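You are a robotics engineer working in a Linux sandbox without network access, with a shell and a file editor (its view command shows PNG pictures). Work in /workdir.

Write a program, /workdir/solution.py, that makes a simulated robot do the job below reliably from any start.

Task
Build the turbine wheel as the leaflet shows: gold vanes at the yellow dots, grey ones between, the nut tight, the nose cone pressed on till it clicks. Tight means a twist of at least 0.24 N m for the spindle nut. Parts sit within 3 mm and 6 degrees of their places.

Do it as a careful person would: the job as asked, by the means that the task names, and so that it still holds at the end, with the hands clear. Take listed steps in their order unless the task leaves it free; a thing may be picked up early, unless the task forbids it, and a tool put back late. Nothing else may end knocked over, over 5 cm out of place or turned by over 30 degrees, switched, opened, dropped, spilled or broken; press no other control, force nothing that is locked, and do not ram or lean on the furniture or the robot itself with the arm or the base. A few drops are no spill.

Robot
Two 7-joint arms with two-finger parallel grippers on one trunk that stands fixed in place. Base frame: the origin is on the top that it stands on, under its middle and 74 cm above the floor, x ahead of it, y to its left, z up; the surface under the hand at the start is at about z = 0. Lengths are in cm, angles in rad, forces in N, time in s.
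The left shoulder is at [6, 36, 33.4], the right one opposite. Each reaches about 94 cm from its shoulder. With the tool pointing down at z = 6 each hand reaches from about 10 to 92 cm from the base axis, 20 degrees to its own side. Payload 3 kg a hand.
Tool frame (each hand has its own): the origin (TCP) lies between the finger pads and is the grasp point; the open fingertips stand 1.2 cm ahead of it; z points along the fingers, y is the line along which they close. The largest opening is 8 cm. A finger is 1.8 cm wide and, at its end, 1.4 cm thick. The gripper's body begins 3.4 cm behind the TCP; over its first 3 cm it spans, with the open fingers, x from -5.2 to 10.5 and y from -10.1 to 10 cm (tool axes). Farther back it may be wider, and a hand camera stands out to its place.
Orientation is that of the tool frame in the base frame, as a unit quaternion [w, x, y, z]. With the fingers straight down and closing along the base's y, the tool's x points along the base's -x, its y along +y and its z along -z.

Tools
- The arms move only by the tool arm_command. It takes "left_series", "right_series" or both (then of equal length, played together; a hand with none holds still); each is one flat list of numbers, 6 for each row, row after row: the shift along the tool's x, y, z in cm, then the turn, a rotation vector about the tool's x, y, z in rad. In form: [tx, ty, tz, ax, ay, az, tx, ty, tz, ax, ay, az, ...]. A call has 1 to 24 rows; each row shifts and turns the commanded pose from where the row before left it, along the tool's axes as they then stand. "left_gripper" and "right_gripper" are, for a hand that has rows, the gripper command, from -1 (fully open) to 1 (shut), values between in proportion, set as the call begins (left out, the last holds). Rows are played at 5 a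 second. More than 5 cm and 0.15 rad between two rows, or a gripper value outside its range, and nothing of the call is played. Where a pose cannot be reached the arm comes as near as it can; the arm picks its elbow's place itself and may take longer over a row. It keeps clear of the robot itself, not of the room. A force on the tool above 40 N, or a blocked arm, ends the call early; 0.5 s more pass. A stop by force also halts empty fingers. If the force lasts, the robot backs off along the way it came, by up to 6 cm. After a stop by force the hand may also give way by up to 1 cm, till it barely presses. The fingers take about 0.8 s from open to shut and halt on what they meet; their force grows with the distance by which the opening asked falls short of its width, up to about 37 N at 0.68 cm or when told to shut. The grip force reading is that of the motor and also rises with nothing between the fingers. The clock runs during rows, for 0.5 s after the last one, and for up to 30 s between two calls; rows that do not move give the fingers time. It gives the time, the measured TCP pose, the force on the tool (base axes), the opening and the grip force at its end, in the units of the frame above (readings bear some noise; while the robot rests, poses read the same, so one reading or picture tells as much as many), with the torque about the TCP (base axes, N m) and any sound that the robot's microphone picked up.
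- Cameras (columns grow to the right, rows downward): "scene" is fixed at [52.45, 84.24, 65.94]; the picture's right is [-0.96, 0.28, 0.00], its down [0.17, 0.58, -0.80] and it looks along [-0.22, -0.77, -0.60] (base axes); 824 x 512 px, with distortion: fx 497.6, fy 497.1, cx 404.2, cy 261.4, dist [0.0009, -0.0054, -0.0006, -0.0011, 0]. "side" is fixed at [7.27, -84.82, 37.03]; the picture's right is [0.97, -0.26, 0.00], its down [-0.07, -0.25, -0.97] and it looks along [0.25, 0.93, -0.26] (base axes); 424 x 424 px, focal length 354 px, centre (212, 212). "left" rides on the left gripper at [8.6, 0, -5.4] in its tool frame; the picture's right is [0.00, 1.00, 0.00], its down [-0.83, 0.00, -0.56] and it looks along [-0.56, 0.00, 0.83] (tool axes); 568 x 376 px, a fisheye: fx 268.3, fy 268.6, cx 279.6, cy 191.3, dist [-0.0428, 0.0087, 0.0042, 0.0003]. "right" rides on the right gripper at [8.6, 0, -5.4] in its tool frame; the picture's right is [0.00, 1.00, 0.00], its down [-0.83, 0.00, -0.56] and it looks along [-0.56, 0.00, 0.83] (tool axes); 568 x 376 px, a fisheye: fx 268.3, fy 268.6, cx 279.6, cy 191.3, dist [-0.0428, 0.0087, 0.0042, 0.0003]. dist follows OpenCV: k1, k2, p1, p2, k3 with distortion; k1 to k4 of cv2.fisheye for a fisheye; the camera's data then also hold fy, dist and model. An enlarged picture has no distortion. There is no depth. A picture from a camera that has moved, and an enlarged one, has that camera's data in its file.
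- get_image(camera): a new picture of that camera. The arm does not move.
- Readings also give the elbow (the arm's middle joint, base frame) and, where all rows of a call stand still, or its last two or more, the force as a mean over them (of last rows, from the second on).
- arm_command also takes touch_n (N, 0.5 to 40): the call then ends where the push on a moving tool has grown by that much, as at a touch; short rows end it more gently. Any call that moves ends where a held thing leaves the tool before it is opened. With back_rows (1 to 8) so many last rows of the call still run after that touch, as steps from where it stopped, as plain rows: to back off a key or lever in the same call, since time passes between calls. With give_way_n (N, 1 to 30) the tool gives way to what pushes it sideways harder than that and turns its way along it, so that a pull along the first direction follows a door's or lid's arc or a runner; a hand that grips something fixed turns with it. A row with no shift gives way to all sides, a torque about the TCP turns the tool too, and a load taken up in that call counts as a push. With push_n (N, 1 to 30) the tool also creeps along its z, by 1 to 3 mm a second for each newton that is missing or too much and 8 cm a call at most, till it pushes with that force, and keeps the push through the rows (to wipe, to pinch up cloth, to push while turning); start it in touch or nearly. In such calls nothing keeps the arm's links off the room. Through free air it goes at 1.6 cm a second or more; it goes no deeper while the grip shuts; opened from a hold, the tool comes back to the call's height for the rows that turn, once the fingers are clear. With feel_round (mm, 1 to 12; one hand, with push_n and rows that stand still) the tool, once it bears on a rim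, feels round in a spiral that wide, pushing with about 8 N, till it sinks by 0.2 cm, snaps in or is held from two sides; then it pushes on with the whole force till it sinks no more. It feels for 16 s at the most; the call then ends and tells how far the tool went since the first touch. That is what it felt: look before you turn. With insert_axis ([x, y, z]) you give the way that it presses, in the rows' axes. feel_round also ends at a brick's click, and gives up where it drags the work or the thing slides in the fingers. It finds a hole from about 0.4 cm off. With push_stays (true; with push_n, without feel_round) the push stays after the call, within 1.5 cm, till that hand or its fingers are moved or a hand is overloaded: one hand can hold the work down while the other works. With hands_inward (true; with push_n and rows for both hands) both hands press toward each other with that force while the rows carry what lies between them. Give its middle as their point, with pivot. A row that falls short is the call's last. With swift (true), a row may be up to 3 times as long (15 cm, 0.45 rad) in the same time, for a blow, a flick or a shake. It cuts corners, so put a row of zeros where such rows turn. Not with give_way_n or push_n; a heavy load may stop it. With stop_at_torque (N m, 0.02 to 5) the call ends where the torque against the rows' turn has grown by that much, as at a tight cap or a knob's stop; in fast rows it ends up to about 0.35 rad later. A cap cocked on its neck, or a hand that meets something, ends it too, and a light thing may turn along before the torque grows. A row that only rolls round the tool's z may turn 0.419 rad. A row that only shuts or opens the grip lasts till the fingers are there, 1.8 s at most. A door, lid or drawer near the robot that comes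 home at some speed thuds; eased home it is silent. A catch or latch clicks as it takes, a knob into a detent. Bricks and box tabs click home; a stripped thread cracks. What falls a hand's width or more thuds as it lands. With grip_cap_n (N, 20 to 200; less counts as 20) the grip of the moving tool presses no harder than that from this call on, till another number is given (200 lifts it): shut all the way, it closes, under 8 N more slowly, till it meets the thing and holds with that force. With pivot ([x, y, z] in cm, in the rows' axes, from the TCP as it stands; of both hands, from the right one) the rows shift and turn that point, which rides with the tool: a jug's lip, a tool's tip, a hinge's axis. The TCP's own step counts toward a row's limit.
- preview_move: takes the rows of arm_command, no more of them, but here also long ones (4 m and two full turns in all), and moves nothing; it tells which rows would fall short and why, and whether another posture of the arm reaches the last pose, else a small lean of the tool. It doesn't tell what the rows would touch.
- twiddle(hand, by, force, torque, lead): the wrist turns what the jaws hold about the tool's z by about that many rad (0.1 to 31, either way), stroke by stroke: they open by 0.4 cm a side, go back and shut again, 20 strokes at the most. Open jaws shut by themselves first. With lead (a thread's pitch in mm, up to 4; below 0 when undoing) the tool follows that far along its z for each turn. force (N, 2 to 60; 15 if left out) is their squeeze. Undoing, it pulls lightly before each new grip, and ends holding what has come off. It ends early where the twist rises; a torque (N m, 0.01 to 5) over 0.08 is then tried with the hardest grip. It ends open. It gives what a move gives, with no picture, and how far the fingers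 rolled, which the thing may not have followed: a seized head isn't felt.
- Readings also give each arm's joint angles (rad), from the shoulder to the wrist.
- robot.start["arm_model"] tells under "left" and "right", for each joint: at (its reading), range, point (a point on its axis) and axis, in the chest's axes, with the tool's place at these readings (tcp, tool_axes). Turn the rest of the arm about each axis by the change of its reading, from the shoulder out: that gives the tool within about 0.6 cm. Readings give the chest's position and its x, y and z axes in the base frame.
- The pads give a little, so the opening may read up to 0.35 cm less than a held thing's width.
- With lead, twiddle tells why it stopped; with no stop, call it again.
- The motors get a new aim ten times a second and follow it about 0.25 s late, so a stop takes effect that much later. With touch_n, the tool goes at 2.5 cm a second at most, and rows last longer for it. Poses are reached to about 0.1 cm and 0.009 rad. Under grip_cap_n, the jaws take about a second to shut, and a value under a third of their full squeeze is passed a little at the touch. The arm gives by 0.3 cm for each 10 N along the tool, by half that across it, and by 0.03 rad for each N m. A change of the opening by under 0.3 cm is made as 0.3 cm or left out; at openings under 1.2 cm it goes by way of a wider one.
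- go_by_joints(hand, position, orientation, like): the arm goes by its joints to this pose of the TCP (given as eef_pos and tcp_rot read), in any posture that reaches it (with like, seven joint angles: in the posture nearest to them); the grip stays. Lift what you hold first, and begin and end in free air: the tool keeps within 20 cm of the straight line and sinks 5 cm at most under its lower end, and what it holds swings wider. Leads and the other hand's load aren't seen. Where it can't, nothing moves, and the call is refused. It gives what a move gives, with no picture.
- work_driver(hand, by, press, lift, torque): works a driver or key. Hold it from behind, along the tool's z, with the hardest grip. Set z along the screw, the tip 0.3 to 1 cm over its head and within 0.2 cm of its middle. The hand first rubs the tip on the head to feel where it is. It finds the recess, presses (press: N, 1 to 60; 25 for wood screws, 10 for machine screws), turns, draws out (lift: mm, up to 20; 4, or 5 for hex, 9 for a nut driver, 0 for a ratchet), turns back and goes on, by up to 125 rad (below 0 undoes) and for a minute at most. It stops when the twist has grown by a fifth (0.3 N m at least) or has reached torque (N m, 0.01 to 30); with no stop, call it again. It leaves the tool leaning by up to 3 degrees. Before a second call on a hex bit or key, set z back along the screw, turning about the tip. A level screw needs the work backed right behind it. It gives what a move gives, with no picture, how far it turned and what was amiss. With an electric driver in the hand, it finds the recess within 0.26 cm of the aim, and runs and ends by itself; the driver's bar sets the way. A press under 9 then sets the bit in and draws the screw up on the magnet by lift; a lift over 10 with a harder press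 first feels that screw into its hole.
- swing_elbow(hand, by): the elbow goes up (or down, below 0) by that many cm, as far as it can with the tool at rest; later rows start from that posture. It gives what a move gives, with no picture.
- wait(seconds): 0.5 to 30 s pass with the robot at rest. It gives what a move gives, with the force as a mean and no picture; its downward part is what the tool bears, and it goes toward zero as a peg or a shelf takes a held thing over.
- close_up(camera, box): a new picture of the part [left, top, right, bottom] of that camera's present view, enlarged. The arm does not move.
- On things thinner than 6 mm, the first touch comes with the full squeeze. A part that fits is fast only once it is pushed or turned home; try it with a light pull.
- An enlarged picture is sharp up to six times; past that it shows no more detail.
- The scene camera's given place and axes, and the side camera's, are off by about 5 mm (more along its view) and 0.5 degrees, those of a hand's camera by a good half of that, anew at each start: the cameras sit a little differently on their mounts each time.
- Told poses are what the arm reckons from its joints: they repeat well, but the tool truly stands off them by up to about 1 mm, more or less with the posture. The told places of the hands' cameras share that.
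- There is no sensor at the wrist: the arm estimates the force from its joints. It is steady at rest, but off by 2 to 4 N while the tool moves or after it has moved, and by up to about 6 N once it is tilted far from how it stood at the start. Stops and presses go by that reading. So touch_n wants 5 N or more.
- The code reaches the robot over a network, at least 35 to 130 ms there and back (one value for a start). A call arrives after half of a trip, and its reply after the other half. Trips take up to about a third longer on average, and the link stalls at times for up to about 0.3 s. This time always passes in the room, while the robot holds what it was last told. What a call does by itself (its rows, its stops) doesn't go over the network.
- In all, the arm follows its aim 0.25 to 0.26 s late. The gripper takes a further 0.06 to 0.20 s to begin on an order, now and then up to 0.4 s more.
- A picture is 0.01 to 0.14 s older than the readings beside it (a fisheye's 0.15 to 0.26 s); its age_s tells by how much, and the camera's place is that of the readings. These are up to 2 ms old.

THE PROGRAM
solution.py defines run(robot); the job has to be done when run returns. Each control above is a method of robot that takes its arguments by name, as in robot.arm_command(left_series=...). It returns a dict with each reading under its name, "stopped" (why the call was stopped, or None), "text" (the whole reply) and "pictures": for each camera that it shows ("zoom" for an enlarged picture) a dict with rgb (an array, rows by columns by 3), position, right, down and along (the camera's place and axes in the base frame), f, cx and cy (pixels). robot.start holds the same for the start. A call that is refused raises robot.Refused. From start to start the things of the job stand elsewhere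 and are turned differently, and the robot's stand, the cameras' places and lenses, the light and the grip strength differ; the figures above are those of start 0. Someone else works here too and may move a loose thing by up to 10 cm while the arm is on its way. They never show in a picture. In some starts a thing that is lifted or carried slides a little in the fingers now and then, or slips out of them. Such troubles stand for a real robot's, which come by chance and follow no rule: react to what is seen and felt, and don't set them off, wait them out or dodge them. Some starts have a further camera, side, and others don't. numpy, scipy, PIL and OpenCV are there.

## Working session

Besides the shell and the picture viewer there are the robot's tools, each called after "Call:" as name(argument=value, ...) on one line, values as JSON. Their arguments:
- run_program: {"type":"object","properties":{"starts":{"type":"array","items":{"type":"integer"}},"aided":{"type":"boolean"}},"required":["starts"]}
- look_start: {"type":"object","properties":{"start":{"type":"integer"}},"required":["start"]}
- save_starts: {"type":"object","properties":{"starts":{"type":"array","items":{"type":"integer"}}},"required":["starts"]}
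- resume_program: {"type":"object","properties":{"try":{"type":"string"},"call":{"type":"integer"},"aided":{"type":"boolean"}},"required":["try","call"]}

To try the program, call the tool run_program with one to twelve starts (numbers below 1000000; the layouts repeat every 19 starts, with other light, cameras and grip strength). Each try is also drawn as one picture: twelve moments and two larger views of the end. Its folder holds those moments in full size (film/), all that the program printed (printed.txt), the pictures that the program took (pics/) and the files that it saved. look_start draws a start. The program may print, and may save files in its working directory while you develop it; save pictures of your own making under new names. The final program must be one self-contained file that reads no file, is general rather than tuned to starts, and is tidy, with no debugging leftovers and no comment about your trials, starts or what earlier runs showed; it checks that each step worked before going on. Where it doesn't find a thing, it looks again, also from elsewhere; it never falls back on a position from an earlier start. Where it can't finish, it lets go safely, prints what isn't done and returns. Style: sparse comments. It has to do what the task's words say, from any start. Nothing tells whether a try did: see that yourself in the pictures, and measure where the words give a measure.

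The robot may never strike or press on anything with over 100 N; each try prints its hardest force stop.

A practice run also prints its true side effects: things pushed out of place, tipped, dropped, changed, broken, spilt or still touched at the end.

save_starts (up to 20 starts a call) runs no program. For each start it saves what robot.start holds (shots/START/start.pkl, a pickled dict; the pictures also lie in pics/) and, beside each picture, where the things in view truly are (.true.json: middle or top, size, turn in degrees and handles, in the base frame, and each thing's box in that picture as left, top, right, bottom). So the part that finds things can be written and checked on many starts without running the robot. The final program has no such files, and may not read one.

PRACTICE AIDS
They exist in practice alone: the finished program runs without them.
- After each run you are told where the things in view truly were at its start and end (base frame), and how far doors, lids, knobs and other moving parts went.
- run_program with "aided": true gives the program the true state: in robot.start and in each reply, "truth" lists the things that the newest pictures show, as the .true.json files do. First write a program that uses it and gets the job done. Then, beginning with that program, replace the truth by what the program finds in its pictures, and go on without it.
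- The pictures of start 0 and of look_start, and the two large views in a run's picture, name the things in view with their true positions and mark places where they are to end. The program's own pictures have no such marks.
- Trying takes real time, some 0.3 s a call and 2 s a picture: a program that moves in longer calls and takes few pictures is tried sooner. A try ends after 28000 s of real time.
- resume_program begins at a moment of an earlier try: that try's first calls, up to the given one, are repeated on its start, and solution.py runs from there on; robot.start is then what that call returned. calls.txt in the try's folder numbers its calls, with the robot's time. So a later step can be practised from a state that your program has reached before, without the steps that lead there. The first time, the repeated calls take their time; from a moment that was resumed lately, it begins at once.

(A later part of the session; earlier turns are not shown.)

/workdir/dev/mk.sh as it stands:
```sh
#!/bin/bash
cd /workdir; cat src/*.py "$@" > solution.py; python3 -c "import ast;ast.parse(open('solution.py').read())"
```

```bash
cd /workdir; python3 dev/rep.py 039 | cut -c1-170; (timeout 550 python3 dev/plansim.py 7 13 15 > /tmp/ps1.txt 2>&1 &) ; timeout 550 python3 dev/plansim.py 11 14 17 > /tmp/ps2.txt 2>&1; sleep 5; cut -c1-400 /tmp/ps1.txt /tmp/ps2.txt
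```

```text
039_start49 t=1458 cpu=109 shifts=11 refused=1 twists [0.24, 0.06, 0.19, -0.01]
     246:the grey vane was missed by the fingers
     1443:press_cone HEARD snap F[-1.4 -6.1 17.8]
039_start51 t=1345 cpu=94 shifts=9 refused=3 twists [0.24, 0.28, 0.32, 0.02]
     161:take STOP stopped in row 6 (right hand): the held
     161:the gold vane slipped out of the fingers
     499:fit_in STOP stopped (right hand): the held thing le
     499:stopped (right hand): the held thing left the tool; the com
     499:the gold vane slipped out of the fingers
     639:fit_in STOP stopped (left hand): the held thing lef
     639:stopped (left hand): the held thing left the tool; the comm
     639:the gold vane slipped out of the fingers
     913:take STOP stopped in row 6 (right hand): the held
     913:the grey vane slipped out of the fingers
     1291:no free way for the right arm
     1335:press_cone HEARD snap F[-2.1 -3.1 15. ]
039_start53 t=1621 cpu=128 shifts=13 refused=0 twists [0.34, 0.29, 0.19, 0.01]
     124:the gold vane is not where it was
     165:take STOP stopped in row 5 (right hand): the held
     165:the gold vane slipped out of the fingers
     681:the gold vane was missed by the fingers
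     830:take STOP stopped in row 6 (right hand): the held
     830:the gold vane slipped out of the fingers
     1087:take STOP stopped in row 6 (left hand): the held 
     1087:the grey vane slipped out of the fingers
     1230:the washer caught on the way in
     1246:the washer caught on the way in
     1274:take STOP stopped in row 4 (right hand): the held
     1274:the washer slipped out of the fingers
     1278:the washer is out of reach
     1612:press_cone HEARD snap F[-3.  -4.7 16.7]
039_start54 t=2287 cpu=501 shifts=8 refused=13 twists []
     178:something is in the way of the gold vane
     210:the sleeve was missed by the fingers
     236:the robot finds no way for the right arm
     245:the robot finds no way for the right arm
     250:no free way for the right arm
     377:the gold vane was missed by the fingers
     738:## ASTRAY []
     738:the grey vane is not in its seat
     841:the grey vane is not where it was
     1038:a grey vane is nowhere to be seen
     1058:## ASTRAY []
     1058:the grey vane is not in its seat
     1213:a grey vane is nowhere to be seen
     1233:## ASTRAY []
     1233:the grey vane is not in its seat
     1386:a grey vane is nowhere to be seen
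     1407:## ASTRAY []
     1407:the grey vane is not in its seat
     1567:a grey vane is nowhere to be seen
     1587:## ASTRAY []
     1587:the grey vane is not in its seat
     1725:a grey vane is nowhere to be seen
     1747:## ASTRAY []
     1747:the grey vane is not in its seat
     1909:a grey vane is nowhere to be seen
     1929:## ASTRAY []
     1929:the grey vane is not in its seat
     2084:a grey vane is nowhere to be seen
     2105:## ASTRAY []
     2105:the grey vane is not in its seat
     2241:a grey vane is nowhere to be seen
     2263:## ASTRAY []
     2263:the grey vane is not in its seat
039_start55 t=1119 cpu=68 shifts=6 refused=0 twists [0.17, 0.2, 0.32, 0.01]
     150:the sleeve is out of reach
     159:the sleeve is out of reach
     1043:the nose cone caught on the way in
     1054:the nose cone caught on the way in
     1109:press_cone HEARD snap F[-1.1 -6.3 18.4]
039_start56 t=1299 cpu=89 shifts=9 refused=3 twists [0.29, 0.27, 0.37, 0.0]
     85:set_aside STOP stopped (right hand): the held thing le
     85:stopped (right hand): the held thing left the tool; the com
     85:the gold vane slipped out of the fingers
     139:take STOP stopped in row 6 (right hand): the held
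     139:the gold vane slipped out of the fingers
     635:take STOP stopped in row 4 (left hand): the held 
     635:the grey vane slipped out of the fingers
     944:the washer caught on the way in
     987:the nut caught on the way in
     1004:the nut caught on the way in
     1266:the nose cone caught on the way in
     1289:press_cone HEARD snap F[-0.8 -3.6 17. ]
039_start57 t=1994 cpu=542 shifts=6 refused=0 twists []
     96:take STOP stopped in row 6 (right hand): the held
     96:the gold vane slipped out of the fingers
     150:the gold vane needs another grip
     444:the gold vane needs another grip
     470:set_aside STOP stopped (left hand): the held thing lef
     470:stopped (left hand): the held thing left the tool; the comm
     470:the gold vane slipped out of the fingers
     674:a gold vane is nowhere to be seen
     692:## ASTRAY []
     692:the gold vane is not in its seat
     900:a gold vane is nowhere to be seen
     918:## ASTRAY []
     918:the gold vane is not in its seat
     1077:a gold vane is nowhere to be seen
     1089:## ASTRAY []
     1089:the gold vane is not in its seat
     1258:a gold vane is nowhere to be seen
     1274:## ASTRAY []
     1274:the gold vane is not in its seat
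     1427:a gold vane is nowhere to be seen
     1440:## ASTRAY []
     1440:the gold vane is not in its seat
     1604:a gold vane is nowhere to be seen
     1614:## ASTRAY []
     1614:the gold vane is not in its seat
     1777:a gold vane is nowhere to be seen
     1797:## ASTRAY []
     1797:the gold vane is not in its seat
     1955:a gold vane is nowhere to be seen
     1968:## ASTRAY []
     1968:the gold vane is not in its seat
039_start58 t=1082 cpu=92 shifts=3 refused=0 twists [0.25, 0.28, 0.26, 0.03]
     366:fit_in STOP stopped (left hand): the held thing lef
     366:stopped (left hand): the held thing left the tool; the comm
     366:the gold vane slipped out of the fingers
     518:fit_in STOP stopped (left hand): the held thing lef
     518:stopped (left hand): the held thing left the tool; the comm
     518:the grey vane slipped out of the fingers
     539:## ASTRAY []
     539:the grey vane is not in its seat
     577:the grey vane needs another grip
     1072:press_cone HEARD snap F[-3.5  0.2 16. ]
039_start59 t=982 cpu=52 shifts=2 refused=0 twists [0.21, 0.28, 0.35, 0.01]
     972:press_cone HEARD snap F[-6.  -1.5 17.6]
039_start60 t=1034 cpu=65 shifts=3 refused=0 twists [0.51, 0.47, 0.46, 0.0]
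     116:the grey vane is not where it was
     634:take STOP stopped in row 6 (right hand): the held
     634:the grey vane slipped out of the fingers
     1024:press_cone HEARD snap F[ 0.1  3.4 15.9]
039_start61 t=1326 cpu=99 shifts=10 refused=6 twists [0.29, 0.34, 0.32, -0.01]
     115:take STOP stopped in row 4 (left hand): the held 
     115:the gold vane slipped out of the fingers
     252:set_aside STOP stopped (right hand): the held thing le
     252:stopped (right hand): the held thing left the tool; the com
     252:the gold vane slipped out of the fingers
     877:fit_in STOP stopped (left hand): the held thing lef
     877:stopped (left hand): the held thing left the tool; the comm
     877:the grey vane slipped out of the fingers
     1056:fit_in STOP stopped (left hand): the held thing lef
     1056:stopped (left hand): the held thing left the tool; the comm
     1056:the nut slipped out of the fingers
     1317:press_cone HEARD snap F[-3.1  4.7 18.6]
039_start64 t=1394 cpu=87 shifts=11 refused=3 twists [0.26, 0.27, 0.27, -0.01]
     958:the grey vane does not line up
     961:the grey vane does not line up
     1384:press_cone HEARD snap F[-1.4 -1.9 14.7]
7 [27.25  0.  ] ok 36 s 9 shifts  []
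13 [32.  5.] ok 33 s 8 shifts  []
11 [32.   25.25] ok 35 s 11 shifts  [put disc l lean 0.0 c3.4] [put grey vane l lean 0.0 c4.5] []
14 [37.25 -9.5 ] ok 31 s 7 shifts  [SHIFT washer [ 14. -46.] r lean 0.90 c3.1] []
17 [37.5  -0.75] ok 29 s 6 shifts  []
```

```bash
cd /workdir; cat /tmp/ps1.txt | cut -c1-300; awk '/t=16[0-9]/{f=1} f{print} /t=25[5-9]|t=26[0-9]/{exit}' runs/039_start54/trace.txt | grep -v "view [0-9]* f=" | cut -c1-210 | head -90
```

```text
7 [27.25  0.  ] ok 36 s 9 shifts  []
13 [32.  5.] ok 33 s 8 shifts  []
  t=160 r go_by_j {} -> [ 50.13 -20.21   9.4 ] F[-1.5  0.5  0.4] M0.14 o=6.77 g=0.1  
  t=161 r wait {'seconds': 0.5} -> [ 50.05 -20.19   9.39] F[-0.8  1.1  2.1] M0.08 o=6.77 g=0.1  
   locate grey vane score 0.88 off [ 0.057  0.2   -0.014  0.001  0.    -0.016]
  t=162 r arm_com {} -> [ 50.25 -20.18   9.41] F[0.9 0.9 0.8] M0.12 o=6.77 g=0.1  
  t=163 r arm_com {} -> [ 50.32 -20.16   5.36] F[0.  0.9 0.8] M0.03 o=6.77 g=0.1  
  t=166 r arm_com {'touch_n': 8} -> [ 50.29 -20.2    1.42] F[-1.1  1.1  2.2] M0.29 o=6.77 g=0.1  
  t=167 r arm_com {'right_gripper': 1.0} -> [ 50.27 -20.21   1.38] F[-0.5  0.7  2.3] M0.26 o=5.41 g=34.1  
  t=169 r arm_com {} -> [ 50.26 -20.2    9.38] F[ 1.8  0.7 -0.1] M-0.09 o=5.41 g=33.7  
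== set_aside ['right'] cpu 23
  go right cost 0.40 q [ 1.089  0.43   0.002  2.166 -0.009  0.552  0.05 ] park [5]
  t=171 r go_by_j {} -> [45.04 -2.16 20.98] F[0.2 0.8 0.9] M0.06 o=5.41 g=33.6  
  t=173 r go_by_j {} -> [31.95 13.99  9.33] F[ 0.5  0.9 -0.4] M0.25 o=5.41 g=33.7  
  t=174 r arm_com {} -> [31.94 14.03  5.4 ] F[ 1.8  0.1 -0.4] M0.22 o=5.41 g=34.8  
  t=176 r arm_com {'touch_n': 8} -> [31.95 13.97  3.54] F[-0.8 -0.5  0.1] M0.17 o=5.41 g=34.3 STOP stopped in row 8 (right hand): the force on the tool changed by as much as was asked; the commanded pose now li
  t=178 r arm_com {} -> [32.02 13.9   9.4 ] F[ 0.3  0.5 -0.6] M-0.01 o=5.41 g=33.9  
!! SETBACK something is in the way of the gold vane
== set_aside ['right'] cpu 23
  go right cost 0.36 q [ 1.075  0.593  0.079  1.876 -0.076  0.681  0.15 ] park [5]
  t=180 r go_by_j {} -> [31.95 22.02  9.39] F[-0.5 -0.4  2.9] M0.02 o=5.41 g=34.0  
  t=180 r arm_com {} -> [31.97 22.02  5.45] F[-0.8  0.6  1. ] M0.15 o=5.41 g=33.9  
  t=184 r arm_com {'touch_n': 8} -> [31.98 21.97  1.36] F[-0.6 -0.1  1.1] M0.14 o=5.41 g=34.3  
  t=185 r arm_com {'right_gripper': -0.7} -> [31.98 21.97  1.36] F[-0.7 -0.3  1.1] M0.14 o=6.83 g=0.1  
  t=187 r arm_com {} -> [31.99 21.88  9.32] F[0.8 2.  1.9] M0.0 o=6.83 g=0.2  
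  go right cost 0.40 q [ 0.973  0.503 -0.005  1.234  0.314  1.625  0.95 ] park [5]
  t=189 r go_by_j {} -> [38.03 21.97 37.84] F[-2.6  1.1  0.4] M0.04 o=6.83 g=0.0  
  t=190 r wait {'seconds': 0.5} -> [38.01 21.98 37.8 ] F[-2.6  1.3  0.3] M0.04 o=6.83 g=0.0  
   detect 19 [('nose cone', 49.0, 22.2), ('gold vane', 31.9, 21.9), ('gold vane', 42.7, 20.2), ('grey vane', 31.6, 2.4), ('gold vane', 26.1, 3.9), ('gold vane', 48.8, 7.0), ('grey vane', 31.9, 13.9), ('sleeve',
== make_room [] cpu 25
## state 189.8
== fetch ['sleeve'] cpu 25
== take [('sleeve', 'right', array([ 7.196, 14.455]), 0.0, 3.8)] cpu 26
  t=193 r arm_com {'right_gripper': -0.2749999999999999} -> [38.01 21.98 37.8 ] F[-2.6  1.3  0.3] M0.04 o=5.12 g=0.0  
  go right cost 2.29 q [ 0.323  0.802  1.176  2.29  -1.097  0.842  0.15 ] park [2]
  t=197 l go_by_j {} -> [23.83 82.25 43.16] F[ 0.7  0.6 -1.3] M0.06 o=7.99 g=0.1  
  t=199 r go_by_j {} -> [ 7.15 14.46  9.65] F[0.5 0.9 1. ] M-0.05 o=5.12 g=0.1  
  t=200 r wait {'seconds': 0.5} -> [ 7.17 14.48  9.6 ] F[-0.2  1.   0.4] M-0.08 o=5.12 g=0.0  
   locate sleeve score 0.73 off [-0.016  0.13   0.005 -0.001 -0.003  0.05 ]
  t=201 r arm_com {} -> [ 7.33 14.57  9.62] F[-0.1  0.8  0.8] M-0.01 o=5.12 g=0.1  
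  t=202 r arm_com {} -> [ 7.25 14.54  5.54] F[ 0.5  2.6 -0.3] M0.22 o=5.12 g=0.0  
  t=205 r arm_com {'touch_n': 8} -> [ 7.3  14.52  1.58] F[0.8 0.1 0.8] M0.14 o=5.12 g=0.0  
  t=206 r arm_com {'right_gripper': 1.0} -> [ 7.27 14.52  1.65] F[-0.2  0.5  1.9] M0.06 o=0.0 g=22.5  
  t=208 r arm_com {'right_gripper': -0.2749999999999999} -> [ 7.26 14.52  1.64] F[0.  0.4 1.9] M0.06 o=5.08 g=0.1  
  t=210 r arm_com {} -> [ 7.3  14.55  9.58] F[-0.1  1.   1.6] M0.09 o=5.08 g=0.1  
!! SETBACK the sleeve was missed by the fingers
  go right cost 0.89 q [ 1.351 -0.292 -0.03   2.312  0.414  1.052  1.65 ] park [5]
  t=214 l go_by_j {} -> [20.45 84.38 26.63] F[ 0.9 -0.4 -0.4] M0.16 o=7.99 g=0.1  
  t=217 r go_by_j {} -> [21.57  4.15 31.07] F[-0.3  0.8  0.9] M0.06 o=5.08 g=0.0  
  t=218 r go_by_j {} -> [12.51 11.51 37.81] F[-2.2  0.9 -0.1] M-0.06 o=5.08 g=0.0  
  t=220 r wait {'seconds': 0.5} -> [12.5 11.5 37.8] F[-2.1  1.   0.1] M-0.06 o=5.08 g=0.0  
   detect 21 [('grey vane', 13.1, 5.4), ('gold vane', 26.2, 3.9), ('grey vane', 31.8, 13.8), ('sleeve', -0.3, 10.9), ('gold vane', 31.9, 21.9)]
== make_room [] cpu 28
## state 219.6
== fetch ['sleeve'] cpu 29
== take [('sleeve', 'right', array([-0.335, 10.943]), 0.75, 3.8)] cpu 30
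  t=224 r arm_com {'right_gripper': -0.2749999999999999} -> [12.5 11.5 37.8] F[-2.2  1.   0. ] M-0.05 o=5.08 g=0.0  
  go right cost 2.21 q [ 0.423  0.968  1.033  2.031 -0.263  1.082  1.075] park [4]
  t=228 l go_by_j {} -> [24.75 83.11 36.1 ] F[ 1.  -0.4 -0.3] M0.1 o=7.99 g=0.1  
  REFUSED right go_by_joints it found no way there; nothing moved q [ 1.304 -0.291  0.012  2.311  0.429  1.058  1.641] to [ 0.423  0.968  1.033  2.031 -0.263  1.082  1.075] [ 4.919 14.115  8.278]
  t=230 r go_by_j {} -> [11.72 11.56 14.37] F[-0.7  1.3  0.4] M0.29 o=5.08 g=0.1  
  REFUSED right go_by_joints it found no way there; nothing moved q [0.867 0.337 0.517 2.171 0.086 1.07  1.356] to [ 0.423  0.968  1.033  2.031 -0.263  1.082  1.075] [ 4.919 14.115  8.278]
  t=231 r go_by_j {} -> [ 8.02 11.36  8.31] F[-1.6  2.5  0.5] M0.4 o=5.08 g=0.0  
  REFUSED right go_by_joints it found no way there; nothing moved q [ 0.658  0.642  0.761  2.105 -0.077  1.073  1.21 ] to [ 0.423  0.968  1.033  2.031 -0.263  1.082  1.075] [ 4.919 14.115  8.278]
  PREVIEW right q [ 0.658  0.642  0.761  2.105 -0.077  1.073  1.21 ] goal [ 4.919 14.115  8.278] right hand would fall short: row 2, 3 (row 2: the arm would meet the robot's body; short by 1.2 cm and 0.105 rad;
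  t=233 r go_by_j {} -> [17.02 12.51 20.98] F[-1.6  1.3 -1.3] M-0.03 o=5.08 g=0.2  
  REFUSED right go_by_joints it found no way there; nothing moved q [0.288 0.588 0.993 1.944 0.049 1.412 1.054] to [ 0.423  0.968  1.033  2.031 -0.263  1.082  1.075] [ 4.919 14.115  8.278]
  t=234 r go_by_j {} -> [11.96 13.69 13.98] F[-3.3  1.1  2.5] M0.18 o=5.08 g=0.1  
  REFUSED right go_by_joints it found no way there; nothing moved q [ 0.38   0.75   0.984  1.99  -0.075  1.243  1.04 ] to [ 0.423  0.968  1.033  2.031 -0.263  1.082  1.075] [ 4.919 14.115  8.278]
  PREVIEW right q [ 0.38   0.75   0.984  1.99  -0.075  1.243  1.04 ] goal [ 4.919 14.115  8.278] right hand would fall short: row 4, 5 (row 4: the arm would meet the robot's body; short by 1.1 cm and 0.017 rad;
  t=235 r go_by_j {} -> [11.93 13.62 20.99] F[-1.7  0.5  0.3] M0.07 o=5.08 g=0.1  
  REFUSED right go_by_joints it found no way there; nothing moved q [0.319 0.611 1.063 1.976 0.031 1.36  1.028] to [ 0.423  0.968  1.033  2.031 -0.263  1.082  1.075] [ 4.919 14.115  8.278]
  t=236 r go_by_j {} -> [ 9.26 14.18 14.37] F[-1.4  0.3  0.2] M0.13 o=5.08 g=0.0  
  REFUSED right go_by_joints it found no way there; nothing moved q [ 0.379  0.787  1.04   1.998 -0.11   1.225  1.049] to [ 0.423  0.968  1.033  2.031 -0.263  1.082  1.075] [ 4.919 14.115  8.278]
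  PREVIEW right q [ 0.379  0.787  1.04   1.998 -0.11   1.225  1.049] goal [ 4.919 14.115  8.278] right hand would fall short: row 3, 4 (row 3: the arm would meet the robot's body; short by 1.1 cm and 0.017 rad;
!! SETBACK the robot finds no way for the right arm
== make_room [] cpu 30
## state 236.3
== fetch ['sleeve'] cpu 30
== take [('sleeve', 'right', array([-0.335, 10.943]), 0.75, 3.8)] cpu 32
  t=239 r arm_com {'right_gripper': -0.2749999999999999} -> [ 9.29 14.17 14.4 ] F[-0.9  0.3  0.1] M0.11 o=5.08 g=0.1  
  go right cost 2.54 q [ 0.278  1.251  1.21   2.006 -0.591  1.198  1.3  ] park [4]
  REFUSED right go_by_joints it found no way there; nothing moved q [ 0.377  0.785  1.04   2.002 -0.11   1.222  1.049] to [ 0.278  1.251  1.21   2.006 -0.591  1.198  1.3  ] [ 4.919 14.115  8.278]
  PREVIEW right q [ 0.377  0.785  1.04   2.002 -0.11   1.222  1.049] goal [ 4.919 14.115  8.278] right hand would fall short: row 3, 4 (row 3: the arm would meet the robot's body; short by 1.1 cm and 0.017 rad;
  t=241 r go_by_j {} -> [19.65  5.73 21.  ] F[-3.5 -0.8 -0.6] M0.05 o=5.08 g=0.0  
  REFUSED right go_by_joints it found no way there; nothing moved q [-0.019  0.902  1.332  1.986 -0.347  1.656  1.316] to [ 0.278  1.251  1.21   2.006 -0.591  1.198  1.3  ] [ 4.919 14.115  8.278]
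  t=242 r go_by_j {} -> [13.5  10.7  14.38] F[-1.5  0.9 -0.4] M0.08 o=5.08 g=0.0  
  REFUSED right go_by_joints it found no way there; nothing moved q [ 0.115  1.124  1.295  1.99  -0.508  1.45   1.339] to [ 0.278  1.251  1.21   2.006 -0.591  1.198  1.3  ] [ 4.919 14.115  8.278]
  t=243 r go_by_j {} -> [ 9.39 12.71 11.21] F[-3.1  2.4  1.7] M0.36 o=5.08 g=0.0  
  REFUSED right go_by_joints it found no way there; nothing moved q [ 0.202  1.183  1.248  1.995 -0.541  1.325  1.316] to [ 0.278  1.251  1.21   2.006 -0.591  1.198  1.3  ] [ 4.919 14.115  8.278]
  PREVIEW right q [ 0.202  1.183  1.248  1.995 -0.541  1.325  1.316] goal [ 4.919 14.115  8.278] right hand would fall short: row 3 (row 3: the arm would meet the robot's body; short by 1.9 cm and 0.035 rad; no
  t=244 r go_by_j {} -> [ 9.44 12.65 21.05] F[-1.9  0.3  0.8] M-0.06 o=5.08 g=0.0  
```

```bash
cd /workdir; sleep 20; cut -c1-600 /tmp/ps1.txt; dev/mk.sh dev/trace.py
```

```text
7 [27.25  0.  ] ok 36 s 9 shifts  []
13 [32.  5.] ok 33 s 8 shifts  []
15 [35.25 23.5 ] ok 41 s 8 shifts  [SHIFT gold vane [19. 35.] r lean 0.50 c2.9] [put gold vane l lean 0.0 c3.2] [take grey vane [27. 39.] l lean 0.20 c3.2] [SHIFT grey vane [12. 46.] l lean 0.90 c3.0] []
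```

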